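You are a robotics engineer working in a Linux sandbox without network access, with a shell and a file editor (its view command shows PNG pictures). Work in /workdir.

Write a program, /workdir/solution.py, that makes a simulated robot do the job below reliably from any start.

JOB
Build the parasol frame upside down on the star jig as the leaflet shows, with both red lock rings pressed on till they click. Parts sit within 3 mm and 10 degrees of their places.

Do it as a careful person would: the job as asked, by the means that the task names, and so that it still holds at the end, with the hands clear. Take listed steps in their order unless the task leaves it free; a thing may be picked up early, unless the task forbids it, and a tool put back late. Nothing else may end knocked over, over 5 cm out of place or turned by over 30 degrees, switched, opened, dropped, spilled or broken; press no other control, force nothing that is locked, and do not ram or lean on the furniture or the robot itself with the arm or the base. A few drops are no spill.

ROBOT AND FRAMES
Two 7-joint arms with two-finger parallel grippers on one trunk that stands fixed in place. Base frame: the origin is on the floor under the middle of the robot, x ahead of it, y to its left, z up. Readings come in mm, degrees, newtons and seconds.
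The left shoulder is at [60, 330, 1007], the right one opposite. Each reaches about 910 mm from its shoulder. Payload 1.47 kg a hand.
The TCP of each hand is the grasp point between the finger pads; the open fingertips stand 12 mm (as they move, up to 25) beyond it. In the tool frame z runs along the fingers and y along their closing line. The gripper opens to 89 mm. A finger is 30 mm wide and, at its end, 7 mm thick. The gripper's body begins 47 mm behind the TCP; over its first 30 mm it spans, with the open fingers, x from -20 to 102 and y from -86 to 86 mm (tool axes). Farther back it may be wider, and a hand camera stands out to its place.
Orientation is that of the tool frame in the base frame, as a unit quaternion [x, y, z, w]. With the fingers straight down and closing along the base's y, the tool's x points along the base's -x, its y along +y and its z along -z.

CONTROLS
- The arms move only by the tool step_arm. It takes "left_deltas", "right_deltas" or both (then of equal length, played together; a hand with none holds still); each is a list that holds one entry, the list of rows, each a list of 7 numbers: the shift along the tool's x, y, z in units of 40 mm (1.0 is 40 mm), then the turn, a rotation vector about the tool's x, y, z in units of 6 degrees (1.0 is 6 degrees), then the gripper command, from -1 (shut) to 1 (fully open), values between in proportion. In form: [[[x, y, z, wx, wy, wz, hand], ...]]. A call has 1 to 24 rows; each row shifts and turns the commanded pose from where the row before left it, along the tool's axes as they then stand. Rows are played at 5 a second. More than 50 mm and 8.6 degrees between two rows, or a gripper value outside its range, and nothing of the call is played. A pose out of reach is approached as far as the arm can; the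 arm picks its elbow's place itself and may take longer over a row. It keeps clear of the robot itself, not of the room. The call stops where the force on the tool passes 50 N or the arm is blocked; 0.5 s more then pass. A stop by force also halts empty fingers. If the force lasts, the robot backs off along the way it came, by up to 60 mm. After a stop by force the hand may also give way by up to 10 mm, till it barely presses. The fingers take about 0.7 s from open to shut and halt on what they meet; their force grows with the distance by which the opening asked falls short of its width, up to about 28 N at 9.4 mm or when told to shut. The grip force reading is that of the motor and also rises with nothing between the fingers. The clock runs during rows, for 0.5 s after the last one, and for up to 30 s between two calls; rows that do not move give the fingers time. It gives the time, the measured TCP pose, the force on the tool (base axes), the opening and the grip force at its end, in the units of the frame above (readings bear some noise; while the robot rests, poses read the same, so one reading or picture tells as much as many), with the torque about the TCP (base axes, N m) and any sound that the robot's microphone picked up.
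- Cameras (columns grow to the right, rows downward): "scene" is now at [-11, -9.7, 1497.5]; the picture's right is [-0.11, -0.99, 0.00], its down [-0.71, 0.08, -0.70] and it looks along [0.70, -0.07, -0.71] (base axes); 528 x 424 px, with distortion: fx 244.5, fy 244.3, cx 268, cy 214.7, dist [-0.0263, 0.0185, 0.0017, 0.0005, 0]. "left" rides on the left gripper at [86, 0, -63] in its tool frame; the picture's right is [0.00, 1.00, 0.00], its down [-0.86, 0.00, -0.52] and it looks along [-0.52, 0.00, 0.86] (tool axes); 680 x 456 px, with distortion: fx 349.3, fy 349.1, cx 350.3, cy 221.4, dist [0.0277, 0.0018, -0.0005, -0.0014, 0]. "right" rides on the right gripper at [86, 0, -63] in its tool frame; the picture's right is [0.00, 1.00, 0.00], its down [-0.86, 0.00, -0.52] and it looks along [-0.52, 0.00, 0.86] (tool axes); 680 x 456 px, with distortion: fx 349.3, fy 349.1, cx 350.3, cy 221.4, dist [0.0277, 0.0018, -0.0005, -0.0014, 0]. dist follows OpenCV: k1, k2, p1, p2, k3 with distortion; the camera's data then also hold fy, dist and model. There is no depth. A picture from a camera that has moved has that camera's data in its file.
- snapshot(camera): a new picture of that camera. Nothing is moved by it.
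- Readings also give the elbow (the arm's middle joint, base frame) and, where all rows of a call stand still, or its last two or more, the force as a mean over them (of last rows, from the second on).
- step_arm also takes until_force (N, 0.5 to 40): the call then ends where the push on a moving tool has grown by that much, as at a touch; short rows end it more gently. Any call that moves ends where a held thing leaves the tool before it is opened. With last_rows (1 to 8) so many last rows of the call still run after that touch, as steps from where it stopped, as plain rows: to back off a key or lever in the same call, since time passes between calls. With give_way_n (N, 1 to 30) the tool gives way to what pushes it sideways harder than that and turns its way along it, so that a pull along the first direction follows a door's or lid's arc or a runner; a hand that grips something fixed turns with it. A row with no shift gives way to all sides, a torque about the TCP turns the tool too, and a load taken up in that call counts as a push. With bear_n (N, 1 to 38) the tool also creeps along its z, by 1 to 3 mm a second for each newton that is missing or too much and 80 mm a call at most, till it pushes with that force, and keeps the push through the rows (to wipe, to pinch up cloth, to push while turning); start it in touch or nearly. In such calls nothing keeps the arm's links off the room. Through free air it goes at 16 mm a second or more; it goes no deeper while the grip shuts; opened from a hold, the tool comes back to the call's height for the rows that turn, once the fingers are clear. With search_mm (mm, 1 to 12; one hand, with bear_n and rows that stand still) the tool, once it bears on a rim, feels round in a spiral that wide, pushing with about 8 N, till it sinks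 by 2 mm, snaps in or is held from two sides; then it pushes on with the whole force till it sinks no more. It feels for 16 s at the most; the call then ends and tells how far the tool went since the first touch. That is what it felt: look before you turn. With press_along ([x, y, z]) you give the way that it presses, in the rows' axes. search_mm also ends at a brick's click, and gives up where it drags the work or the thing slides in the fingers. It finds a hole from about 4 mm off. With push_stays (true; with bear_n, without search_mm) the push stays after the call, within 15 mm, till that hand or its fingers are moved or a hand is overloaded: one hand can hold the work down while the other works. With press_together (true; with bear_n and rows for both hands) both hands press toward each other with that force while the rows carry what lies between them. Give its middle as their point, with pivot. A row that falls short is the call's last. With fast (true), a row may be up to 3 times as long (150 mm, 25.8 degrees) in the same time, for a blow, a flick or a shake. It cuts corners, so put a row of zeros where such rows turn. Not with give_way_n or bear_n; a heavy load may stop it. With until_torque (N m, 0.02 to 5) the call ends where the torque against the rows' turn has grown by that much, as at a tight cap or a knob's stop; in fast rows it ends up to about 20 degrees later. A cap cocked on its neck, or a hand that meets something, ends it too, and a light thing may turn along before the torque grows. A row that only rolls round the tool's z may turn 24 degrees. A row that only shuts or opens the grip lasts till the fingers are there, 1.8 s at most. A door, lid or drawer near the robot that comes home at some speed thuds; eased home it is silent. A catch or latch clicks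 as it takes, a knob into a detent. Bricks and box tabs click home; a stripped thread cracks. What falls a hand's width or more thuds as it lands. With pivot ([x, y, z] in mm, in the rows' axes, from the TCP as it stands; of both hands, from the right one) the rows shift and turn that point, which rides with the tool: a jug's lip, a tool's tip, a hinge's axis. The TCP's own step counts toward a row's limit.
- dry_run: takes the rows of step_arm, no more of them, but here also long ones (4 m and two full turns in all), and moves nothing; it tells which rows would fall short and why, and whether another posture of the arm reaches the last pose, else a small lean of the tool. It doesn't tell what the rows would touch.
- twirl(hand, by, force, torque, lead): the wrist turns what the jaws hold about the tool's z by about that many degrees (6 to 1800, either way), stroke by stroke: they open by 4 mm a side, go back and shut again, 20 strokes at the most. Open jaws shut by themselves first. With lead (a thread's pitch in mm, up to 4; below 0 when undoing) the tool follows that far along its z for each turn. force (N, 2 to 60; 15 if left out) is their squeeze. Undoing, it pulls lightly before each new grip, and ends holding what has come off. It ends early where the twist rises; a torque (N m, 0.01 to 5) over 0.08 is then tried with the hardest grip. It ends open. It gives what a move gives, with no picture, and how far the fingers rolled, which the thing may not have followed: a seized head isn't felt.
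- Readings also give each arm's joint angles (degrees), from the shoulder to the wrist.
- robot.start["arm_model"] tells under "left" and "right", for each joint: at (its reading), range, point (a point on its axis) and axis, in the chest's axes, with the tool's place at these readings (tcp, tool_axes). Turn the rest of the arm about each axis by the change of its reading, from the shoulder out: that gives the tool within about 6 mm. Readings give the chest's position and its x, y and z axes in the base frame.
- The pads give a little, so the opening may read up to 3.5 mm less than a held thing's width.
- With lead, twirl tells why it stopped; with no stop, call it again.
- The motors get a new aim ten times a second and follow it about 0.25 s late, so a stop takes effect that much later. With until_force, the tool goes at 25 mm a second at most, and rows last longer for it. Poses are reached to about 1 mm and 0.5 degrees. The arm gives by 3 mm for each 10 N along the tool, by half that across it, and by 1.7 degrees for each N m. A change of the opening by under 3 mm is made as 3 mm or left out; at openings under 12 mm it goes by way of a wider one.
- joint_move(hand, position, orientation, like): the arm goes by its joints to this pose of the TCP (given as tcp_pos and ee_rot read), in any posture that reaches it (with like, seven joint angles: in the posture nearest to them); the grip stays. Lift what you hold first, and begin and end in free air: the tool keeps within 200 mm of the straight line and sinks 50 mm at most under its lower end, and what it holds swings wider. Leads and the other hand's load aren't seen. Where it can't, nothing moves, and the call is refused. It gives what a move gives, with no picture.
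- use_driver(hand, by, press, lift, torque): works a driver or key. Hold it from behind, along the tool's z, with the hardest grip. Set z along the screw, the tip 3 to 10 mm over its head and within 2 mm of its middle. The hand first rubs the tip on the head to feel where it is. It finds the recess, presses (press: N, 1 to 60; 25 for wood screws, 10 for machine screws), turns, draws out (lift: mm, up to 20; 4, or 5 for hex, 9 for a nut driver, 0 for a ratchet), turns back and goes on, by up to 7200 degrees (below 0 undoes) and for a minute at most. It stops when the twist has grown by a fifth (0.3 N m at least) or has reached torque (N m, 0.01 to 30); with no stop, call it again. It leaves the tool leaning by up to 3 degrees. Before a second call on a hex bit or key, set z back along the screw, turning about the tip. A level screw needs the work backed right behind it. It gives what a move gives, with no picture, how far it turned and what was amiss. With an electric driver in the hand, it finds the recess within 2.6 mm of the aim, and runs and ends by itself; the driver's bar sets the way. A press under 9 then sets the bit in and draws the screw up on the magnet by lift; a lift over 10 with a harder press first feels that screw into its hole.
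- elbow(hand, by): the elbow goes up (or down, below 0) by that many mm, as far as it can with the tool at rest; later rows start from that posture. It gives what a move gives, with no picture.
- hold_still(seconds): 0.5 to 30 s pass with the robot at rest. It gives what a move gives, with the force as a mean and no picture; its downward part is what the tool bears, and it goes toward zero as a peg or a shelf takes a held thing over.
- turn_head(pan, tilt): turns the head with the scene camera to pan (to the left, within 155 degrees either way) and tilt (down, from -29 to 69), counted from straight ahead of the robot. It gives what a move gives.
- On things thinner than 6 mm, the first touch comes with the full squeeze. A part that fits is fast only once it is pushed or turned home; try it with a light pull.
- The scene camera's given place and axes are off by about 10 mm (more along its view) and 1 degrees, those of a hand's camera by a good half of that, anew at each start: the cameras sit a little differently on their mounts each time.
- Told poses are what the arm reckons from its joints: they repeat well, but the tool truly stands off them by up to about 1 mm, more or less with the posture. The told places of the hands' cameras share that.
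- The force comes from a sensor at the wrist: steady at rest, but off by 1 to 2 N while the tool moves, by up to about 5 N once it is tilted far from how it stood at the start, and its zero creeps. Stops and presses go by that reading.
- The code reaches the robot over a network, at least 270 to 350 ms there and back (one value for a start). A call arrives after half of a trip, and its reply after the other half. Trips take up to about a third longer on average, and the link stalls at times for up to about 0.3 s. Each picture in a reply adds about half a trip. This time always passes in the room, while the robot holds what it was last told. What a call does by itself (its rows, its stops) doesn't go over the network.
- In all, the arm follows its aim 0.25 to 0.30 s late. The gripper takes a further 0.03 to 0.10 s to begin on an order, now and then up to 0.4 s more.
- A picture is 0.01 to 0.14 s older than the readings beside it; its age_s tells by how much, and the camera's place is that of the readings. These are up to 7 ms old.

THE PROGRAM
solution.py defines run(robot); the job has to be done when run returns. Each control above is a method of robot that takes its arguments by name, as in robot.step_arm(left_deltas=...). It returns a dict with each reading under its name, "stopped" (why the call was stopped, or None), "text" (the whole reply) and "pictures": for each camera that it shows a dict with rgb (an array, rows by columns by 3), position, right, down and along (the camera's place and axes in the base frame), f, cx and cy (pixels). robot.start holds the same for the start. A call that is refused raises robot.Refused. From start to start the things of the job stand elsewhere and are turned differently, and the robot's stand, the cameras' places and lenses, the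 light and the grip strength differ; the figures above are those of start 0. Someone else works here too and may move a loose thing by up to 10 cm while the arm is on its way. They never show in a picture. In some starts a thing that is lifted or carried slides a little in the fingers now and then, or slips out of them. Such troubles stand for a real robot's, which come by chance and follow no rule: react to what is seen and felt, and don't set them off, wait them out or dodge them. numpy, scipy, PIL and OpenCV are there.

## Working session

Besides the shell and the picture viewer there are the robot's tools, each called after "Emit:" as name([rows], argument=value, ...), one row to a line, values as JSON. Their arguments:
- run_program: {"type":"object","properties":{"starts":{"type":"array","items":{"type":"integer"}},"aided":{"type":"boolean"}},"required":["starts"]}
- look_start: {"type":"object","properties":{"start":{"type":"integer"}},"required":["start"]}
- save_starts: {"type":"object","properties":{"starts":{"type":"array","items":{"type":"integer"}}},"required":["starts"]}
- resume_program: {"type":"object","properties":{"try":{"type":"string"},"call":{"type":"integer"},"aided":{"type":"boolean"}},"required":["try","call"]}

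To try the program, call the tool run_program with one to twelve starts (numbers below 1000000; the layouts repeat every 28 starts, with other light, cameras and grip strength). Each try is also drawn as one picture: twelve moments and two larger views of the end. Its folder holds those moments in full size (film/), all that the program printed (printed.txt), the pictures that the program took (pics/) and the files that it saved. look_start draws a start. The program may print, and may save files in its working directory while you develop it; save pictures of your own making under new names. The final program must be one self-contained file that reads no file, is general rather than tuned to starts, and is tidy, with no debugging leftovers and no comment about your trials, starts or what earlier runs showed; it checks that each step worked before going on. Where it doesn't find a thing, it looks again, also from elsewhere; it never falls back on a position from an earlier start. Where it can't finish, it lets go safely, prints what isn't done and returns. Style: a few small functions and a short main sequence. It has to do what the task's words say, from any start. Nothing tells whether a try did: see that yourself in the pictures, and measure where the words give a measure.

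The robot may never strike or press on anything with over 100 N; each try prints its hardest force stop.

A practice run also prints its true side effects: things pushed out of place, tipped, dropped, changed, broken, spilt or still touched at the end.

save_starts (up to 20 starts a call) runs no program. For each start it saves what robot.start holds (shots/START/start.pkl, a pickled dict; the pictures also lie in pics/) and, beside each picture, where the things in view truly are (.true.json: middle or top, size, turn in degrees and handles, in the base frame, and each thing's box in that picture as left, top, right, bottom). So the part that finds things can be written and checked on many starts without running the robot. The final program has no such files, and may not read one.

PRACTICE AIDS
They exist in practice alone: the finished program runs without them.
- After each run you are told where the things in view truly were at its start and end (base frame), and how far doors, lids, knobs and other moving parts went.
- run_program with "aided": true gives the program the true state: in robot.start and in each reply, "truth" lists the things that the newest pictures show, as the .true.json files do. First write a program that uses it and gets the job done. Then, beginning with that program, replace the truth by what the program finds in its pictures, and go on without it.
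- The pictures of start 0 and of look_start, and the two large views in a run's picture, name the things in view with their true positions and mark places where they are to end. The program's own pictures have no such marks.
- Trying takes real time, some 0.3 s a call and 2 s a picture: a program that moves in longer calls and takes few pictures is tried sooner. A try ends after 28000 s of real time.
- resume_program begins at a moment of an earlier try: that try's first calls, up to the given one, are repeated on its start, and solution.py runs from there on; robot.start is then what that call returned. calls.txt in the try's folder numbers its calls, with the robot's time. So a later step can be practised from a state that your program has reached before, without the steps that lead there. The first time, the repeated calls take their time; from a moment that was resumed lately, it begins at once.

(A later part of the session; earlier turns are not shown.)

```bash
cd /workdir && ls && wc -l src/* && cat src/a_base.py
```

```text
__pycache__
build.sh
cal0.pkl
dev.py
lib0.py
old
pics
runs
shots
sol.py
solution.py
src
start0
summ.py
t1.py
t2.py
t_err.py
t_find.py
t_plan.py
t_rod.py
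t_round.py
t_tri.py
up.py
vis0.py
  464 src/a_base.py
  148 src/b_round.py
  152 src/c_take.py
   73 src/d_rods.py
  105 src/e_rods.py
  942 total
"""Builds the parasol frame upside down on the star jig.

Lengths are in mm and angles in degrees. A pose is a 4 x 4 matrix in the base frame.
"""
import itertools

import cv2
import numpy as np
from scipy.optimize import least_squares
from scipy.spatial.transform import Rotation

SHOULDERS = {"left": np.array([60, 330, 1007.0]), "right": np.array([60, -330, 1007.0])}
STRETCH = 642                   # the farthest that the wrist gets from the shoulder
OPEN = 89                       # the widest opening of the fingers
CLEAR = 925                     # height of the TCP at which a hand clears the work
X, Y, Z = np.eye(3)


class Trouble(Exception):
    """A step did not work."""


# ---------------------------------------------------------------- poses

def shift(*by):
    pose = np.eye(4)
    pose[:3, 3] = np.hstack(by)
    return pose


def turn(vector):
    pose = np.eye(4)
    pose[:3, :3] = cv2.Rodrigues(np.radians(vector, dtype=float))[0]
    return pose


def nudge(six):
    """A shift and a rotation vector as one pose."""
    return shift(six[:3]) @ turn(six[3:])


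def inv(pose):
    return np.linalg.inv(pose)


def carry(pose, points):
    return np.asarray(points, float) @ pose[:3, :3].T + pose[:3, 3]


def place_of(pose):
    return pose[:3, 3].copy()


def rotation_of(pose):
    return Rotation.from_matrix(pose[:3, :3]).as_rotvec(degrees=True)


def length(vector):
    return np.linalg.norm(vector, axis=-1)


def unit(vector):
    return vector / (length(vector)[..., None] + 1e-9)


def bearing(vector):
    return np.degrees(np.arctan2(vector[1], vector[0]))


def heading(yaw):
    return np.stack([np.cos(np.radians(yaw)), np.sin(np.radians(yaw)), 0 * yaw], -1)


def wrap(angle, period=360):
    return (angle + period / 2) % period - period / 2


def tilt_of(pose):
    return np.degrees(np.arccos(np.clip(pose[2, 2], -1, 1)))


def levelled(pose, height):
    return shift(pose[:2, 3], height) @ turn(Z * bearing(pose[:, 0]))


def hand(yaw, pitch=0, roll=0):
    """The tool with its camera's side towards yaw, and its fingers leaning that way by pitch."""
    return turn(Z * yaw) @ turn(Y * -pitch) @ turn(X * (roll + 180))


def lean_and_yaw(pose):
    """Splits a tool's pose so that it is turn(lean) @ hand(yaw)."""
    axis = np.cross(-Z, pose[:3, 2])
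    lean = unit(axis) * (180 - tilt_of(pose))
    return lean, bearing((turn(-lean) @ pose)[:, 0])


# ---------------------------------------------------------------- pictures

def finger_tip(opening):
    """How far the fingertips stand beyond the TCP."""
    return np.interp(opening, [36, 60, OPEN], [24.4, 20, 11.5])


def blur(image, sigma):
    return cv2.GaussianBlur(image, (0, 0), sigma)


class View:
    """A picture from a hand's camera, in colours relative to the jig's plate."""

    def __init__(self, picture, arm):
        self.told = shift(picture["position"])
        axes = np.column_stack([picture["right"], picture["down"], picture["along"]])
        self.told[:3, :3] = Rotation.from_matrix(axes).as_matrix()
        self.camera = self.told @ arm.mount
        self.focus = np.array([picture["f"], picture["fy"]])
        self.centre = np.array([picture["cx"], picture["cy"]])
        self.lens = picture["dist"]
        self.tool = arm.pose
        self.rgb = (picture["rgb"] / arm.white).astype(np.float32)
        self.free = np.ones(self.rgb.shape[:2], np.uint8)
        tip, half = finger_tip(arm.opening), arm.opening / 2
        outline = [(-0.7, tip), (8, tip), (14.5, tip - 8), (-0.7, -35), (27, -35)]
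        for side in (-1, 1):
            self.hide(carry(self.tool, [(x, side * (half + y), z + 0.7) for x in (-16, 16) for y, z in outline]))

    def pixels(self, points, camera=None):
        seen = carry(inv(self.camera if camera is None else camera), points)
        x, y = np.moveaxis(np.clip(seen[..., :2] / np.maximum(seen[..., 2:], 1), -3, 3), -1, 0)
        k1, k2, p1, p2, k3 = self.lens
        r2 = x * x + y * y
        k = 1 + r2 * (k1 + r2 * (k2 + r2 * k3))
        bent = [x * k + 2 * p1 * x * y + p2 * (r2 + 2 * x * x), y * k + 2 * p2 * x * y + p1 * (r2 + 2 * y * y)]
        return np.stack(bent, -1) * self.focus + self.centre

    def hide(self, corners):
        """Leaves out the part of the picture that a convex body covers."""
        cv2.fillConvexPoly(self.free, cv2.convexHull(np.rint(self.pixels(corners)).astype(np.int32)), 0)

    def colours(self, pixels):
        """The colours at a table of pixels; NaN where nothing is seen."""
        pixels = pixels.astype(np.float32)
        rgb = cv2.remap(self.rgb, pixels, None, cv2.INTER_LINEAR, borderMode=cv2.BORDER_REPLICATE)
        rgb[cv2.remap(self.free, pixels, None, cv2.INTER_NEAREST) == 0] = np.nan
        return rgb

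    def plan(self, middle, half, step):
        """The picture laid on the level square about middle, and the place of each of its cells."""
        ticks = np.arange(-half, half + step / 2, step)
        places = middle + ticks[:, None, None] * Y + ticks[None, :, None] * X
        return self.colours(self.pixels(places)), places


def brightness(rgb):
    return rgb.mean(-1)


def redness(rgb):
    return (rgb[..., 0] - rgb[..., 1]) / (brightness(rgb) + 0.06)


def greenness(rgb):
    return (rgb[..., 1] - (rgb[..., 0] + rgb[..., 2]) / 2) / (brightness(rgb) + 0.06)


def warmth(rgb):
    return (rgb[..., 0] - rgb[..., 2]) / (brightness(rgb) + 0.06)


def purple(rgb):
    """Red and blue together: high on the grey plate, low on the green table."""
    return (rgb[..., 0] + rgb[..., 2]) / 2


# ---------------------------------------------------------------- arms

class Arm:
    """One arm with its gripper and camera. aim is the pose that it was last told."""

    def __init__(self, robot, side):
        self.robot, self.side, self.shoulder = robot, side, SHOULDERS[side]
        self.outward = np.sign(self.shoulder[1])
        self.mount, self.white, self.jig = np.eye(4), np.full(3, 170.0), None
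        self.read(robot.start)
        self.aim, self.grip, self.heard, self.failed = self.pose, OPEN, "", []

    def read(self, reply):
        self.pose = shift(reply[self.side + "_tcp_pos"])
        self.pose[:3, :3] = Rotation.from_quat(reply[self.side + "_ee_rot"]).as_matrix()
        self.opening = reply[self.side + "_width"]
        self.force = np.array(reply[self.side + "_ft_force"])
        self.wrist = reply[self.side + "_joint angles"][4:]

    def azimuth(self, place):
        return bearing(place - self.shoulder)

    def stretch(self, pose):
        """How far from the shoulder the wrist has to be for this pose."""
        arm = carry(pose, -247 * Z) - self.shoulder
        along = arm @ pose[:3, 2]
        return np.hypot(length(arm - along * pose[:3, 2]) - 76, along)

    def strain(self, pose):
        """0 for an easy pose, 1 at the limit of the arm: stretched, folded up, or with the wrist wound up."""
        wrist = carry(pose, -247 * Z)
        folded = (400 - length((wrist - self.shoulder)[:2])) / 165
        wound = (abs(wrap(lean_and_yaw(pose)[1] - self.azimuth(wrist))) - 120) / 100
        return max(0, (self.stretch(pose) - 560) / (STRETCH - 560), folded, wound)

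    def rows(self, poses):
        steps = [inv(a) @ b for a, b in zip([self.aim] + poses, poses)]
        return [[*map(float, np.r_[place_of(s) / 40, rotation_of(s) / 6, 2 * self.grip / OPEN - 1])] for s in steps]

    def play(self, poses, **options):
        """Goes through the poses. Returns whether it got to the last one."""
        for first in range(0, len(poses), 24):
            batch = poses[first:first + 24]
            reply = self.robot.step_arm(**{self.side + "_deltas": [self.rows(batch)]}, **options)
            self.read(reply)
            self.heard += reply["text"]
            self.aim, lag = batch[-1], inv(batch[-1]) @ self.pose
            if reply["stopped"] or length(self.force) < 4 and (length(place_of(lag)) > 8 or length(rotation_of(lag)) > 3):
                self.aim = self.pose
                return False
            if length(self.force) < 1.5:
                self.aim = self.aim @ nudge(0.25 * np.r_[place_of(lag), rotation_of(lag)])
        return True

    def route(self, origin, goal, step):
        """Poses on the straight way to the goal, with a turn that keeps the wrist within its range."""
        (lean, yaw), (new_lean, new_yaw) = lean_and_yaw(origin), lean_and_yaw(goal)
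        start, end = place_of(origin), place_of(goal)
        spin = wrap(new_yaw - yaw)
        if abs(spin) > 30:
            yaw_by_wrist = self.azimuth(place_of(self.pose)) + self.outward * self.wrist[2]
            yaw = yaw_by_wrist + wrap(yaw - yaw_by_wrist)
            spin = self.azimuth(end) + wrap(new_yaw - self.azimuth(end)) - yaw
        count = max(length(end - start) / step, np.hypot(spin, length(new_lean - lean)) / 7)
        shares = np.cumsum([0.5] + [1] * int(count) + [0.6, 0.2]) if count > 0.02 else np.ones(1)
        return [shift(start + s * (end - start)) @ turn(lean + s * (new_lean - lean)) @ hand(yaw + s * spin)
                for s in shares / shares[-1]]

    def reach(self, *goals, step=45):
        poses = []
        for goal in goals:
            poses += self.route(poses[-1] if poses else self.aim, goal, step)
        return self.play(poses + poses[-1:])

    def go(self, *goals, step=45):
        if not self.reach(*goals, step=step):
            raise Trouble(f"the {self.side} arm did not get to {place_of(goals[-1]).round()}")

    def aloft(self, pose, height=CLEAR):
        """The pose raised clear of the work, and drawn in if that is out of reach."""
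        pose = shift(Z * max(height - pose[2, 3], 0)) @ pose
        while self.stretch(pose) > STRETCH:
            pose = shift(-5 * heading(self.azimuth(place_of(pose)))) @ pose
        return pose

    def untwist(self, pose):
        """Goes by the joints to the arm's plain posture, well above the pose."""
        self.go(self.aloft(self.aim, CLEAR + 70))
        pose = self.aloft(pose, CLEAR + 70)
        azimuth = self.azimuth(place_of(pose))
        like = [-self.outward * azimuth, 0, 0, 100, 0, 70, self.outward * wrap(lean_and_yaw(pose)[1] - azimuth)]
        self.read(self.robot.joint_move(hand=self.side, position=place_of(pose).tolist(), like=list(map(float, like)),
                                        orientation=Rotation.from_matrix(pose[:3, :3]).as_quat().tolist()))
        self.aim = pose

    def travel(self, goal):
        """Goes up, over and down to the goal."""
        if not self.reach(self.aloft(self.aim), self.aloft(goal)) or abs(self.wrist[0]) > 90 and self.wrist[1] < 0:
            self.untwist(goal)
        if length(place_of(goal - self.aim)) > 2:
            self.go(goal)

    def feel(self, goal, force, step=2.0):
        """Moves straight on to the goal, without turning. Returns how far short a touch stopped it."""
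        start, way = self.aim, place_of(goal) - place_of(self.aim)
        shares = np.linspace(0, 1, int(length(way) / step) + 2)[1:]
        done = self.play([shift(share * way) @ start for share in shares], until_force=force)
        return 0 if done else length(place_of(goal) - place_of(self.aim))

    def settle(self, goal, point):
        """Goes to the goal, and corrects the aim till this point of the tool is where the goal puts it."""
        self.go(goal, step=10)
        for _ in range(2):
            miss = (carry(goal, point) - carry(self.pose, point)) * [1, 1, 0]
            if not 0.35 < length(miss) < 2.5:
                break
            self.play([shift(miss) @ self.aim] * 3)

    def fingers(self, opening):
        self.grip = opening
        self.play([self.aim] * 2)

    def look(self):
        return View(self.robot.snapshot(camera=self.side)["pictures"][self.side], self)

    def viewpoint(self, target, distance, twist=0, lean=31):
        """A pose in reach with the camera aimed at the target; lean 31 without twist looks straight down."""
        back = shift(-np.array([86, 0, -63]) - distance * np.array([-0.518, 0, 0.856]))
        for more, swing in sorted(itertools.product(range(0, 40, 4), range(-120, 121, 15)), key=lambda c: c[0] + abs(c[1])):
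            yaw = self.azimuth(target) + swing
            pose = shift(target) @ turn(heading(yaw - 90) * (lean + more)) @ hand(yaw + twist) @ back
            if self.strain(pose) < 0.9:
                return pose
        raise Trouble(f"the {self.side} camera cannot get to see {target.round()}")

    def look_at(self, target, distance, twist=0, lean=31):
        self.grip = OPEN
        self.travel(self.viewpoint(target, distance, twist, lean))
        return self.look()

    def park(self):
        self.travel(shift(400, 500 * self.outward, 1020) @ hand(0))


# ---------------------------------------------------------------- fitting lines and edges

class Marks:
    """Points on a line or an edge of a model.

    The shade, a function of the colours, is higher on a line of this width than beside it;
    without a width it falls along `across`, over an edge.
    """

    def __init__(self, points, along, across, shade, least, width=0, run=1.5):
        self.points, self.along, self.across = (a.reshape(-1, 3) for a in np.broadcast_arrays(points, along, across))
        self.shade, self.least, self.width, self.run = shade, least, width, run

    def seek(self, view, pose, reach):
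        """Finds the marks within reach of where the pose puts them: (points, pixels, normals per mm)."""
        at, along, across = (view.pixels(carry(pose, self.points + d)) for d in (0, self.along, self.across))
        along, across = along - at, across - at
        normal = unit(along)[:, ::-1] * [1, -1]
        normal *= np.where((normal * across).sum(1) < 0, -1, 1)[:, None]
        scale = view.focus[0] / length(carry(pose, self.points) - place_of(view.camera))
        wing = np.hypot(0.9 * self.width * scale, 2.5) if self.width else np.full(len(at), 1.3)
        ticks = np.linspace(-1, 1, 2 * int(2 * reach * np.median(scale)) + 9)
        offsets = ticks * reach * scale[:, None]

        def shade_at(by):
            spots = at[:, None] + normal[:, None] * (offsets + by[:, None])[..., None]
            return self.shade(np.mean([view.colours(spots + k * self.run * along[:, None]) for k in (-1, -0.3, 0.3, 1)], 0))

        before, after = shade_at(-wing), shade_at(wing)
        if self.width:
            middle = (shade_at(-wing / 4) + shade_at(wing / 4)) / 2
            score = middle - np.maximum(before, after)
        else:
            score = before - after
        score = np.nan_to_num(score, nan=-9)
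        top = score.argmax(1)[:, None]
        peak = np.take_along_axis(score, top, 1)
        near = abs(offsets - np.take_along_axis(offsets, top, 1)) < wing[:, None] + 0.5
        weight = np.clip(score - peak / 2, 0, None) * near + 1e-9
        found = at + normal * ((weight * offsets).sum(1) / weight.sum(1))[:, None]
        good = (peak[:, 0] > self.least) & ~(near & (score == -9)).any(1) & (abs(ticks[top[:, 0]]) < 1)
        return self.points[good], found[good], (normal / scale[:, None])[good]


def misses(view, pose, sighting, camera=None):
    """How far, in mm, the pose puts marks from where they were seen."""
    points, pixels, normals = sighting
    return ((view.pixels(carry(pose, points), camera) - pixels) * normals).sum(1)


def sight(view, pose, marks, reach):
    return [np.concatenate(column) for column in zip(*(m.seek(view, pose, reach) for m in marks))]


def fit_marks(views, marks, pose, doubt, reaches, pivot=0 * Z):
    """The pose that puts the marks where the views show them; doubt is how far it may be off, along and about its axes."""
    def moved(six):
        return pose @ shift(pivot) @ nudge(six * doubt) @ shift(-pivot)

    def errors(six):
        return np.concatenate([misses(view, moved(six), sighting) for view, sighting in seen] + [0.1 * six])

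    six = np.zeros(6)
    for reach in reaches:
        seen = [(view, sight(view, moved(six), marks, reach)) for view in views]
        six = least_squares(errors, six, loss="soft_l1" if reach > 3 else "cauchy", f_scale=0.3, max_nfev=15).x
    return moved(six)


def agreeing(view, pose, marks, within=0.7):
    """How many of the marks are seen where the pose puts them."""
    return int((abs(misses(view, pose, sight(view, pose, marks, 2.5))) < within).sum())


# ---------------------------------------------------------------- the jig

# The jig's frame lies in the middle of its plate's top, with x along a red line.
TABLE, BOARD = -5.6, 3.4        # heights in that frame
SPOKES = heading(60.0 * np.arange(6))[:, None]
SIDES = heading(30 + 60.0 * np.arange(6))[:, None]
RED_LINES = Marks(SPOKES * np.arange(28, 130, 5)[:, None], SPOKES, np.cross(Z, SPOKES), redness, 0.05, width=1)
PLATE_EDGES = Marks(140.2 * SIDES + np.cross(Z, SIDES) * np.arange(-55, 56, 10)[:, None],
                    np.cross(Z, SIDES), SIDES, purple, 0.08)
JIG_MARKS = [RED_LINES, PLATE_EDGES]


def hexagon(yaw, step):
    """+1 on the plate and -1 on a band about it."""
    ticks = np.arange(-190, 191, step)
    cells = ticks[:, None, None] * Y + ticks[None, :, None] * X
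    out = (cells @ heading(yaw + 30 + 60.0 * np.arange(6)).T).max(-1)
    inside, band = (out < 138) & (out > 100), (out > 142) & (out < 162)
    return (inside / inside.sum() - band / band.sum()).astype(np.float32)


def spot_jig(view, level):
    """The jig's rough pose, from the grey hexagon on the green table."""
    rgb, places = view.plan(np.r_[view.camera[:2, 3], level], 480, 4)
    grey = np.nan_to_num(np.min([2 - 16 * greenness(rgb), 4 - 10 * warmth(rgb), 8 * brightness(rgb) - 3], 0).clip(-1, 1))
    scores = np.array([cv2.filter2D(grey, -1, hexagon(yaw, 4), borderType=cv2.BORDER_CONSTANT) for yaw in range(0, 60, 3)])
    best = np.unravel_index(scores.argmax(), scores.shape)
    if scores[best] > 0.9:
        return shift(places[best[1:]]) @ turn(Z * 3 * best[0])


def find_jig(arm):
    for x, y in ((560, 0), (560, 200), (560, -200), (400, 0), (700, 0)):
        jig = spot_jig(arm.look_at(np.array([x, y, 745.0]), 430), 745)
        if jig is not None:
            return jig
    raise Trouble("the jig was not found")


def sight_jig(arm, view):
    """The jig's pose as this view has it. The jig is loose, so the arm keeps track of it."""
    jig = fit_marks([view], JIG_MARKS, arm.jig, [4, 4, 2, 0.3, 0.3, 1], (9, 4, 2))
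    if agreeing(view, jig, JIG_MARKS) < 30:
        raise Trouble("the jig is not where it was")
    arm.jig = levelled(jig, arm.jig[2, 3])
    return jig


def calibrate(arm, jig):
    """Finds how the camera truly sits on the hand, and the jig's pose, from several looks at the jig."""
    views = [arm.look_at(place_of(jig), *how) for how in ((290, -75, 12), (240, -10, 55), (300, 0, 8), (290, 75, 12))]
    plate = carry(jig, SIDES * np.arange(40, 120, 10)[:, None])
    white = np.nanmedian([view.colours(view.pixels(plate)) for view in views], axis=(0, 1, 2))
    for view in views:
        view.rgb /= white
    x = np.zeros(12)
    doubt = np.array([5, 5, 8, 1, 1, 1, 20, 20, 10, 0.1, 0.1, 5])
    for reach in (24, 12, 5, 2):
        seen = [(view, sight(view, jig @ nudge(x[6:]), JIG_MARKS, reach)) for view in views]

        def errors(x):
            return np.concatenate([misses(v, jig @ nudge(x[6:]), s, v.told @ nudge(x[:6])) for v, s in seen] + [0.3 * x / doubt])

        fit = least_squares(errors, x, loss="soft_l1" if reach > 5 else "cauchy", f_scale=0.4, max_nfev=30)
        x = fit.x
        for view in views:
            view.camera = view.told @ nudge(x[:6])
    if (abs(fit.fun) < 0.6).sum() < 250:
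        raise Trouble(f"the {arm.side} camera does not see the jig's lines well enough")
    jig = jig @ nudge(x[6:])
    arm.mount, arm.white, arm.jig = nudge(x[:6]), arm.white * white, levelled(jig, jig[2, 3])
```

```bash
cd /workdir && cat src/b_round.py src/c_take.py
```

```text
# ---------------------------------------------------------------- seeing hubs and rings

SIDE, TOP, BORE, HOLE = (255 * np.eye(4)).tolist()      # the kinds of face, a channel each
FLOOR = [100, 155, 0, 0]
TONES = np.float32([[1, -0.3], [1, 0.5], [0.9, -0.4], [0.4, 0], [0, 0]])    # their usual cover and shading, and the rim's
TONE_HOLD = np.diag(np.float32([12, 7, 4, 1, 3]))


def circle(radius, height):
    return heading(np.arange(0.0, 360, 18)) * radius + Z * height


def prism(base, height, look=TOP):
    """An upright convex body: its corners, the corners of its top, and how that top looks."""
    return np.r_[base, base + Z * height], base + Z * height, look


def crown():
    """The six teeth of a hub, each a floor and a wall, with a slot along x."""
    rim = 16.5 * heading(np.linspace(-23, 23, 4))
    floor, wall = np.r_[rim, [(8, 2.4, 0), (8, -2.4, 0)]], np.r_[rim, [(13.7, 4.7, 0), (13.7, -4.7, 0)]]
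    return [prism(carry(turn(Z * yaw), base), *rest)
            for base, *rest in ((floor, 4, FLOOR), (wall, 9)) for yaw in range(30, 360, 60)]


def blackness(rgb):
    """How much like a hub each pixel is: darker than the ground, or without colour on coloured ground."""
    edge = np.r_[rgb[0], rgb[-1], rgb[:, 0], rgb[:, -1]]
    edge = edge[np.isfinite(edge[:, 0])]
    ground = np.median(edge, 0) if len(edge) else np.array([0.45, 0.65, 0.5])
    dark = 2 - 2.8 * rgb[..., 2] / ground[2]
    plain = np.minimum(1.5 - 2 * np.maximum(greenness(rgb) / 0.2, warmth(rgb) / 0.42), 1.7 - 1.5 * brightness(rgb))
    return np.clip(dark if greenness(ground) < 0.08 and warmth(ground) < 0.2 else np.maximum(dark, plain), 0, 1)


def scarlet(rgb):
    return np.clip((redness(rgb) - 0.38) / 0.4, 0, 1)


class Round:
    """A hub or a ring: prisms about a bore. Its frame lies in the middle of its underside."""

    def __init__(self, name, shade, prisms, bore, height, girth, hold):
        self.name, self.shade, self.height, self.girth, self.hold = name, shade, height, girth, hold
        polygons = [polygon for body, top, _ in prisms for polygon in (body, top)] + [circle(bore / 2, z) for z in (0, height)]
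        self.points, self.breaks = np.concatenate(polygons), np.cumsum([len(p) for p in polygons])[:-1]
        self.middles = np.array([body.mean(0) for body, _, _ in prisms])
        self.looks = [look for _, _, look in prisms]
        self.middle = shift(Z * height / 2)

    def draw(self, view, pose, corner, size):
        """The share of each pixel, in a square of the picture, that sides, tops and the bore's wall cover."""
        spots = (view.pixels(carry(pose, self.points)) - corner) * 3 + 1
        *hulls, foot, mouth = (cv2.convexHull(p) for p in np.split(spots.astype(np.float32), self.breaks))
        canvas = np.zeros((3 * size, 3 * size, 4), np.uint8)

        def fill(polygon, look):
            cv2.fillConvexPoly(canvas, np.rint(polygon * 8).astype(np.int32), look, shift=3)

        eye = unit(carry(inv(pose), place_of(view.camera)) * [1, 1, 0])
        for i in np.argsort(self.middles @ (eye + Z / 100) + [100 * (look is TOP) for look in self.looks]):
            fill(hulls[2 * i], SIDE)
            fill(hulls[2 * i + 1], self.looks[i])
        fill(mouth, BORE)
        area, hole = cv2.intersectConvexConvex(foot, mouth)
        if area > 1:
            fill(hole, HOLE)
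        return cv2.resize(canvas, (size, size), interpolation=cv2.INTER_AREA).astype(np.float32) / 255

    def patch(self, view, pose):
        """The square of the picture about the part: corner, size, the part's cover and shading, and where they count."""
        middle = place_of(pose @ self.middle)
        size = int(view.focus[0] / length(middle - place_of(view.camera)) * (self.height / 2 + 48))
        corner = np.rint(view.pixels(middle) - size / 2)
        rgb = view.colours(corner + np.stack(np.meshgrid(range(size), range(size)), -1))
        cover = np.nan_to_num(self.shade(rgb)).astype(np.float32)
        light, inner = np.log(np.nan_to_num(brightness(rgb)) + 0.05), cv2.erode(cover, np.ones((3, 3))) + 1e-6
        light -= np.average(light, weights=inner)
        light *= 0.4 / (np.sqrt(np.average(light ** 2, weights=inner)) + 0.05)
        return corner, size, np.dstack([cover, inner * light]), np.isfinite(rgb[..., :1])

    def mismatch(self, view, pose, patch, sigma):
        """The picture less the drawing, whose faces and rim take the tones that suit best."""
        corner, size, shown, valid = patch
        faces = self.draw(view, pose, corner, size)
        cover = blur(faces.sum(2), 1.5)
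        faces = blur(np.dstack([faces, 4 * cover * (1 - cover)]) * valid, sigma).reshape(-1, 5)
        shown = blur(shown, sigma).reshape(-1, 2)
        tones = np.linalg.solve(faces.T @ faces + TONE_HOLD ** 2, faces.T @ shown + TONE_HOLD ** 2 @ TONES)
        return np.r_[faces @ tones - shown, TONE_HOLD @ (tones - TONES)].ravel()

    def fit(self, views, pose, doubt, blurs, yaw=0):
        """The pose in which the part looks most like the views, and how much of it does not match.

        doubt is how far the pose may be off along and about the part's axes, turned by yaw.
        """
        axes = self.middle @ turn(Z * yaw)
        patches, doubt = [self.patch(view, pose) for view in views], np.array(doubt, float)

        def moved(six):
            return pose @ axes @ nudge(six) @ inv(axes)

        def errors(six, sigma):
            return np.concatenate([self.mismatch(view, moved(six), patch, sigma) for view, patch in zip(views, patches)])

        six, free = np.zeros(6), doubt > 0
        for sigma in np.repeat(blurs, 3):
            steps = np.diag([0.3, 0.3, 0.6, 2, 2, 2])[free] * sigma
            slopes = np.array([(errors(six + s, sigma) - errors(six - s, sigma)) / (2 * s.sum()) for s in steps])
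            prior = np.diag(2 / doubt[free] ** 2)
            six[free] -= 1.3 * np.linalg.solve(slopes @ slopes.T + prior, slopes @ errors(six, sigma) + prior @ six[free])
        return moved(six), (errors(six, 1) ** 2).sum() / (sum((patch[2] ** 2).sum() for patch in patches) + 1)


NOTCH = Round("notch", blackness, crown() + [prism(circle(8.5, 4), 16)], bore=12.5, height=20, girth=17, hold=10.5)
RUNNER = Round("runner", blackness, crown() + [prism(circle(8.5, 4), 16), prism(circle(7.4, 20), 16)],
               bore=8.5, height=36, girth=17, hold=10.5)
RING = Round("ring", scarlet, [(np.r_[circle(15.5, 0), circle(16.5, 1), circle(16.5, 7)], circle(15.8, 8), TOP)],
             bore=17.5, height=8, girth=33, hold=1.5)


def spot_rounds(view, part, level):
    """Places in the view where a blot of the part's colour and size lies on the table, the boards or the jig."""
    rgb, places = view.plan(np.r_[view.camera[:2, 3], level + part.height / 3], 400, 2)
    distance = length(np.stack(np.meshgrid(*[np.arange(-44, 45, 2)] * 2), -1))

    def mean(image, inner, outer):
        mask = (distance >= inner) & (distance < outer)
        return cv2.filter2D(image, -1, (mask / mask.sum()).astype(np.float32), borderType=cv2.BORDER_CONSTANT)

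    shade = part.shade(rgb)
    bench = (greenness(rgb) > 0.12) | (warmth(rgb) > 0.3) | (brightness(rgb) > 0.65)
    strange = np.nan_to_num(np.maximum(shade, ~bench), nan=0.5)
    score = mean(np.nan_to_num(shade), 8, 16) - 1.5 * mean(strange, 26, 40)
    peaks = np.argwhere((score > 0.35) & (score == cv2.dilate(score, np.ones((21, 21)))))
    return [(score[tuple(peak)], places[tuple(peak)]) for peak in peaks]


def pose_round(views, part, place):
    """The pose of a part that lies near the place, level or not, and how much of it does not match."""
    place = place_of(part.fit(views, shift(place) @ inv(part.middle), [8, 8, 8, 0, 0, 0], [5, 3])[0] @ part.middle)
    tilts = [0 * Z] + list(25 * heading(np.arange(0.0, 360, 60)))
    yaws = [0] if part is RING else [0, 20, 40]
    poses = [shift(place) @ turn(tilt) @ turn(Z * yaw) @ inv(part.middle) for tilt in tilts for yaw in yaws]
    for blurs, keep in (([2], 4), ([1.5, 0.8], 1)):
        fits = sorted((part.fit(views, pose, [8, 8, 8, 30, 30, 20], blurs) for pose in poses), key=lambda fit: fit[1])
        poses = [pose for pose, _ in fits[:keep]]
    return fits[0]
# ---------------------------------------------------------------- handling hubs and rings

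POST_TOP, COLLAR, SHOULDER = 108, 14, 61.5      # heights in the jig's frame
CORNER = np.array([-15, 0, 24.4])               # the fingertips' lower corner, when the fingers lean towards the camera


def ground_under(jig, pose):
    """The height of what a level part in about this pose lies on: the plate, a board or the table."""
    x, y, z = place_of(inv(jig) @ pose)
    if (SIDES @ [x, y, 0]).max() < 140:
        return jig[2, 3]
    return jig[2, 3] + min((TABLE, BOARD), key=lambda level: abs(level - z))


def examine_round(arm, part, place):
    """Two close looks at a place: the part's pose there, or None, and the view from above."""
    views = [arm.look_at(place, 210, -40, 12), arm.look_at(place, 190)]
    pose, mismatch = pose_round(views, part, place)
    if mismatch > 0.3 or not TABLE - 5 < pose[2, 3] - arm.jig[2, 3] < 25:
        return None, views[1]
    if tilt_of(pose) < 8.5:
        return part.fit(views, levelled(pose, ground_under(arm.jig, pose)), [2, 2, 0, 0, 0, 5], [0.8])[0], views[1]
    sunk = max(arm.jig[2, 3] + TABLE + 16 * np.sin(np.radians(tilt_of(pose))) - pose[2, 3], 0)
    return part.fit(views, shift(Z * sunk) @ pose, [2, 2, 0, 3, 3, 5], [0.8])[0], views[1]


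def lookouts(arm):
    """Places to look down on, first where this arm's parts are usually laid out."""
    offsets = (-50, 320), (-200, 200), (100, 350), (-150, 480), (0, 0), (-80, -200)
    return [place_of(arm.jig) + [x, y * arm.outward, 0] for x, y in offsets]


def find_round(arm, part):
    for lookout in lookouts(arm):
        spots = spot_rounds(arm.look_at(lookout, 380), part, arm.jig[2, 3])
        spots = [(length(place - lookout) / 500 - score, place) for score, place in spots if length(place - place_of(arm.jig)) > 40]
        for _, place in sorted(spots, key=lambda spot: spot[0])[:2]:
            pose, view = examine_round(arm, part, place)
            if pose is not None:
                return pose, view
    raise Trouble(f"no {part.name} was found")


def clutter(view, grasp, part, level):
    """How uneven, by the view, the ground is where the fingertips come down."""
    spots = [[(x, side * (part.girth / 2 + y), 0) for x in range(-12, 13, 2)] for side in (-1, 1) for y in range(2, 19, 2)]
    under = shift(carry(grasp, CORNER)[:2], level) @ turn(Z * lean_and_yaw(grasp)[1])
    rgb = np.nan_to_num(view.colours(view.pixels(carry(under, spots))), nan=0.5)
    return warmth(rgb).std() + np.log(brightness(rgb) + 0.05).std()


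def awkward(arm, pose):
    return arm.strain(pose) ** 2 + abs(wrap(lean_and_yaw(pose)[1] - arm.azimuth(place_of(pose)))) / 200


def round_grasp(arm, part, pose, view):
    """The best way to hold the part by the fingertips' corners, unless a grasp like it has failed."""
    grasps = []
    for yaw, pitch in itertools.product(range(0, 360, 10), (45, 39) if tilt_of(pose) > 1 else (45,)):
        grasp = pose @ shift(Z * part.hold) @ hand(yaw, pitch) @ shift(-CORNER)
        tips = carry(grasp, [(x, y * (part.girth / 2 + 13), 24.4) for x in (-15, 15) for y in (-1, 1)])
        strain = max(arm.strain(grasp), arm.strain(shift(Z * 50) @ grasp))
        if strain < 0.95 and tilt_of(grasp) > 124 and tips[:, 2].min() > arm.jig[2, 3] + TABLE + 1:
            skew = abs(wrap(yaw, 60)) / 100 if part is not RING else 5 * clutter(view, grasp, part, pose[2, 3])
            failed = sum(length(place_of(grasp - other)) < 30 and grasp[:3, 1] @ other[:3, 1] > 0.9 for other in arm.failed)
            grasps.append((awkward(arm, grasp) + skew + 3 * abs(grasp[2, 1]) + (45 - pitch) / 40 + failed, grasp))
    if not grasps:
        raise Trouble(f"the {part.name} lies out of reach")
    return min(grasps, key=lambda grasp: grasp[0])[1]


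def shut_on(arm, part, grasp, slack):
    """Lowers the fingers to the grasp, shuts them on the part and lifts it. Returns the hand's pose as it shut."""
    arm.go(shift(Z * 20) @ grasp)
    if arm.feel(grasp, 3, step=3) < slack:
        arm.fingers(0)
    arm.taken_at = arm.pose
    arm.go(shift(Z * 60) @ arm.aim, step=20)
    if abs(arm.opening - part.girth + 0.5) > 2:
        arm.failed.append(grasp)
        raise Trouble(f"the {part.name} is not in the fingers")
    return arm.taken_at


def take_round(arm, part, pose, view):
    """Picks the part up. Returns its pose in the hand."""
    grasp = round_grasp(arm, part, pose, view)
    arm.grip = part.girth + 30
    arm.travel(shift(Z * 50) @ grasp)
    seen, mismatch = part.fit([arm.look()], pose, [4, 4, 0, 0, 0, 5], [3, 1])
    if mismatch > 0.35 or length(place_of(seen - pose)) > 4:
        raise Trouble(f"the {part.name} has moved")
    arm.grip = part.girth + (8 if part is RING else 12)
    return inv(shut_on(arm, part, shift(place_of(seen - pose)) @ grasp, 3 if part is RING else 6)) @ seen


def in_hand(view, part, held):
    """Where the held part sits in the fingers, by the view. The pads centre it and set it square."""
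    middle = place_of(held @ part.middle) * [1, 0, 1]
    held = shift(middle) @ turn(np.degrees(np.cross(held[:3, 2], unit(held[:3, 2] * [1, 0, 1])))) @ shift(-place_of(held)) @ held
    doubt = [4, 1, 1, 0, 3, 0] if part is RING else [4, 1, 2, 0, 8, 10]
    pose, mismatch = part.fit([view], view.tool @ held @ inv(part.middle), doubt, [3, 1.5, 0.8], bearing(held[1, :2]) + 90)
    if mismatch > 0.35:
        raise Trouble(f"the {part.name} is not seen in the fingers")
    return inv(view.tool) @ pose


def over_post(arm, jig, part, held, height):
    """The easiest pose of the hand that holds a part on the post's axis, a hub with its slots over the red lines."""
    poses = [jig @ shift(Z * height) @ turn(Z * yaw) @ inv(held) for yaw in range(0, 360, 10 if part is RING else 60)]
    return min(poses, key=lambda pose: awkward(arm, pose) + length(rotation_of(inv(arm.aim) @ pose)) / 300)


def press(arm):
    """Presses the held ring down till it is heard to snap in, and eases off. Returns whether it did."""
    arm.heard = ""
    for _ in range(10):
        arm.play([shift(-0.6 * row * Z) @ arm.aim for row in range(1, 6)])
        snapped = "snap" in arm.heard or "click" in arm.heard
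        if snapped or arm.force[2] > 34:
            break
    arm.go(shift(Z * (arm.pose[2, 3] - arm.aim[2, 3])) @ arm.aim, step=4)
    return snapped


def thread(arm, part, held, height):
    """Slides the held part down the post to this height, presses a ring home, and lets go."""
    held = in_hand(arm.look(), part, held)
    arm.travel(over_post(arm, arm.jig, part, held, POST_TOP + 12))
    view = arm.look()
    jig, held = sight_jig(arm, view), in_hand(view, part, held)
    arm.go(over_post(arm, jig, part, held, POST_TOP + 6))
    seat = shift((height - POST_TOP - 6) * jig[:3, 2]) @ arm.aim
    short = arm.feel(shift(-3 * Z) @ seat, 6, step=3)
    log('thread', short, six(held))
    if part is RING and short < 20:
        log('snap', press(arm))
    arm.fingers(part.girth + 10)
    arm.go(shift(Z * 30) @ arm.aim, step=20)


def on_post(arm, part, height):
    """The part's pose on the post, or None, with the view and whether it sits where it belongs."""
    view = arm.look_at(carry(arm.jig, Z * height), 225, 0, 50)
    jig = sight_jig(arm, view)
    view.hide(carry(jig, np.r_[circle(6.5 if height < SHOULDER else 4.5, height + part.height), circle(4.5, POST_TOP)]))
    poses = [jig @ shift(Z * height) @ turn(Z * yaw) for yaw in ([0] if part is RING else [0, 20, 40])]
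    pose, mismatch = min((part.fit([view], pose, [0.5, 0.5, 6, 0, 0, 20], [3, 1.5, 0.8]) for pose in poses), key=lambda fit: fit[1])
    off = inv(jig) @ pose
    log('on_post', six(off), mismatch)
    home = abs(off[2, 3] - height) < 2.5 and (part is RING or abs(wrap(bearing(off[:, 0]), 60)) < 5)
    return (pose if mismatch < 0.4 else None), view, home and mismatch < 0.4
```

```bash
cd /workdir && cat src/d_rods.py src/e_rods.py
```

```text
# ---------------------------------------------------------------- seeing ribs and stretchers

def darkness(rgb):
    return -np.log(brightness(rgb) + 0.15)


def paleness(rgb):
    """High on white and silver, and nothing on wood, lit or not."""
    return rgb[..., 2] - 0.6 * rgb[..., 0]


def along_rib(x):
    """Points on the middle line of a rib."""
    return np.stack([x, 0 * x, x ** 2 / 455], -1)


class Rod:
    """A rib or a stretcher. Its frame lies in its T-pin, with x along it and y along the pin, as it rests in its rack."""

    def __init__(self, name, shaft, ends, middle, rest, profile, girth):
        self.name, self.shaft, self.ends, self.marks = name, shaft, ends, [shaft] + ends
        self.middle, self.rest, self.profile, self.girth = np.array(middle), rest, profile, girth


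def profile(*spans):
    """Weights along a rod, from its middle outward: (from, to, their sum)."""
    x = abs(np.arange(-60, 61))
    return np.float32([sum(weight * ((x >= a) & (x < b)) / (2 * (b - a)) for a, b, weight in spans)])


SHAFT = np.r_[26:68:4.0, 90:143:4.0]
PIN = Marks([(0, -2.5, 0), (0, 2.5, 0)], Y, X, paleness, 0.05, width=1.6, run=0.5)
RIB = Rod("rib", Marks(along_rib(SHAFT), unit(along_rib(SHAFT + 1) - along_rib(SHAFT)), Y, darkness, 0.15, width=3),
          [PIN, Marks([(146, -0.4, 47.5), (146, 0.4, 47.5)], Y, -X, brightness, 0.15, run=0.5)],
          middle=(77.2, 0, 17), rest=13.9, profile=profile((10, 50, 1), (0, 4, -1)), girth=3)
STRETCHER = Rod("stretcher", Marks(X * np.arange(6, 78, 3)[:, None], X, Y, paleness, 0.05, width=2.4),
                [PIN, Marks(84.2 * X, Y, X, paleness, 0.08, run=0.5)],
                middle=(42, 0, 0), rest=15.2, profile=profile((0, 41, 1), (46, 60, -1)), girth=2.4)


def spot_rods(view, part, level):
    """Rough poses, either way round, of lines that look like the part with its pin at this level."""
    below = np.r_[view.camera[:2, 3], level + part.middle[2]]
    shade = blur(part.shaft.shade(view.plan(below, 280, 1)[0]), 0.7)
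    spots = []
    for yaw in range(0, 180, 3):
        turned = cv2.warpAffine(shade, cv2.getRotationMatrix2D((280, 280), yaw, 1), shade.shape)
        ridge = np.nan_to_num(turned - np.maximum(np.roll(turned, 4, 0), np.roll(turned, -4, 0))) / part.shaft.least
        score = cv2.filter2D(np.clip(ridge - 0.5, 0, 1.5) / 1.5, -1, part.profile)
        for row, column in np.argwhere((score > 0.55) & (score == cv2.dilate(score, np.ones((9, 41))))):
            spots.append((score[row, column], yaw, shift(below) @ turn(Z * yaw) @ shift(column - 280, row - 280, 0)))
    poses = []
    for *_, pose in sorted(spots, key=lambda spot: -spot[0]):
        if all(length(place_of(pose) - place_of(other)) > 15 for other in poses):
            poses.append(pose)
    return [[pose @ turn(Z * way) @ shift(-part.middle) for way in (0, 180)] for pose in poses]


def match(view, part, pose):
    """The share of the part's shaft, and of its ends, that the view shows at this pose."""
    return (agreeing(view, pose, [part.shaft]) / len(part.shaft.points),
            agreeing(view, pose, part.ends, 1.2) / sum(len(marks.points) for marks in part.ends))


def find_rods(view, part, level):
    """The poses of the parts of this kind that rest in the view."""
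    found = []
    for ways in spot_rods(view, part, level):
        poses = [fit_marks([view], part.marks, pose, [4, 4, 0, 0, 0, 6], (7, 4, 2)) for pose in ways]
        pose = max(poses, key=lambda pose: sum(match(view, part, pose)))
        if min(match(view, part, pose)) >= 0.5:
            found.append(pose)
    return found
# ---------------------------------------------------------------- handling ribs and stretchers

HAND_BOXES = np.array([[(-22, -52, -77), (102, 52, -47)], [(-30, -52, -160), (30, 52, -77)],
                       [(-56, -17, -115), (-33, 17, -78)], [(-15, -20, -47), (15, 20, 24.4)]])


def clearance(pose, points):
    """How near the hand in this pose comes to the points."""
    points = carry(inv(pose), points)[:, None]
    return length(np.maximum(HAND_BOXES[:, 0] - points, points - HAND_BOXES[:, 1]).clip(0)).min()


def rod_seat(part, spoke):
    """A rod's place in the jig's frame."""
    height, slope = (COLLAR, 0) if part is RIB else (SHOULDER, 22)
    return turn(Z * 60 * spoke) @ shift(10.9, 0, height + 7.3) @ turn(Y * slope)


def rod_grip(arm, part, pose, spoke):
    """The easiest way to bring a rod to its seat: its pose in the hand, and how it is tilted when it is let go."""
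    if part is RIB:
        grips = [(shift(along_rib(np.array(88 + pitch / 6)) - 5 * Z) @ hand(0, pitch) @ shift(-CORNER), abs(pitch - 10))
                 for pitch in range(-10, 31, 5)]
    else:
        grips = [(shift(38, 0, -8) @ hand(0, pitch) @ shift(-CORNER), abs(pitch - 30)) for pitch in range(20, 51, 5)]
    post, ways = carry(arm.jig, Z * np.arange(POST_TOP, 60, -8)[:, None]), []
    for (grip, lean), lift, roll in itertools.product(grips, range(2, 27, 6) if part is RIB else [2], (0, -5, 5)):
        tilt = turn(Y * -lift) @ turn(X * roll)
        place = arm.jig @ rod_seat(part, spoke) @ tilt @ grip
        strain = max(map(arm.strain, (pose @ grip, shift(Z * 70) @ pose @ grip, place, shift(Z * 20) @ place)))
        if strain < 0.97 and clearance(place, post) > 8:
            ways.append((strain ** 2 + lift / 10 + abs(roll) / 4 + lean / 40, inv(grip), tilt))
    if not ways:
        raise Trouble(f"the {part.name}'s place is out of reach")
    return min(ways, key=lambda way: way[0])[1:]


def find_rod(arm, part):
    """The pose of a rod that rests in its rack."""
    for lookout in lookouts(arm):
        rods = find_rods(arm.look_at(lookout, 330), part, arm.jig[2, 3] + part.rest)
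        rods = [pose for pose in rods if length(place_of(pose - arm.jig)) > 100]
        if rods:
            return min(rods, key=lambda pose: length(place_of(pose - arm.jig)))
    raise Trouble(f"no {part.name} was found")


def squared(held):
    """A rod's pose in the hand, once the pads have centred it and set it square."""
    return shift(place_of(held) * [1, 0, 1]) @ turn(Y * -bearing(held[::2, 0])) @ turn(X * 180)


def take_rod(arm, part, pose, held):
    """Picks the rod up. Returns its pose in the hand."""
    arm.grip = OPEN
    arm.travel(shift(Z * 45) @ pose @ inv(held))
    view = arm.look()
    pose = fit_marks([view], part.marks, pose, [4, 4, 0, 0, 0, 3], (7, 4, 2))
    if min(match(view, part, pose)) < 0.3:
        raise Trouble(f"the {part.name} has moved")
    arm.grip = 15
    return squared(inv(shut_on(arm, part, pose @ inv(held), 2)) @ pose)


def rod_in_hand(view, part, held):
    """Where the held rod sits, by the view: it may be off centre, or have turned between the pads."""
    pads = carry(inv(held), 15 * Z)
    return inv(view.tool) @ fit_marks([view], part.marks, view.tool @ held, [3, 1, 0, 0, 0, 0], (7, 4, 2), pads)


def insert(arm, part, held, spoke, tilt):
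    """Lays the held rod's pin into its slot, tries it with a light pull, and lets go."""
    seat = rod_seat(part, spoke) @ tilt
    out, across = (arm.jig @ turn(Z * 60 * spoke))[:3, :2].T
    for aside in (0, 1.3, -1.3):
        arm.travel(shift(Z * 21 + 1.5 * out) @ arm.jig @ seat @ inv(held))
        arm.robot.extra = dict(held=held, S=seat)
        view = arm.look()
        jig, seen = sight_jig(arm, view), rod_in_hand(view, part, held)
        F = jig @ turn(Z * 60 * spoke)
        log('in hand', six(inv(held) @ seen), match(view, part, view.tool @ seen))
        held = shift(Y * (seen - held)[1, 3]) @ held
        goal, pin = shift(aside * across) @ jig @ seat @ inv(held), place_of(held)
        arm.go(shift(Z * 10.5 + 1.5 * out) @ goal, step=10)
        arm.settle(shift(Z * 7.5) @ goal, pin)
        log('  pin ', carry(inv(F) @ arm.pose, pin), arm.force @ F[:3, :3])
        short = arm.feel(shift(-13 * Z) @ arm.aim, 4, step=1.2)
        log('  down', short, carry(inv(F) @ arm.pose, pin), arm.force @ F[:3, :3])
        seated, free = arm.aim, arm.force
        arm.go(shift(3.5 * out) @ seated, step=1)
        caught = (free - arm.force) @ out
        log('  pull', caught, carry(inv(F) @ arm.pose, pin), arm.force @ F[:3, :3])
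        arm.go(seated, step=5)
        break
    arm.fingers(13)
    arm.go(shift(Z * 40) @ arm.aim, step=20)


def on_spoke(arm, part, spoke):
    """The pose of the rod on this spoke, or None, and whether it sits where it belongs."""
    view = arm.look_at(carry(arm.jig @ rod_seat(part, spoke), 40 * X), 225)
    seat = sight_jig(arm, view) @ rod_seat(part, spoke)
    pose = fit_marks([view], part.marks, seat, [4, 4, 0, 0, 0, 3], (7, 4, 2))
    log('on_spoke', six(inv(seat) @ pose), match(view, part, pose))
    return pose, True
```

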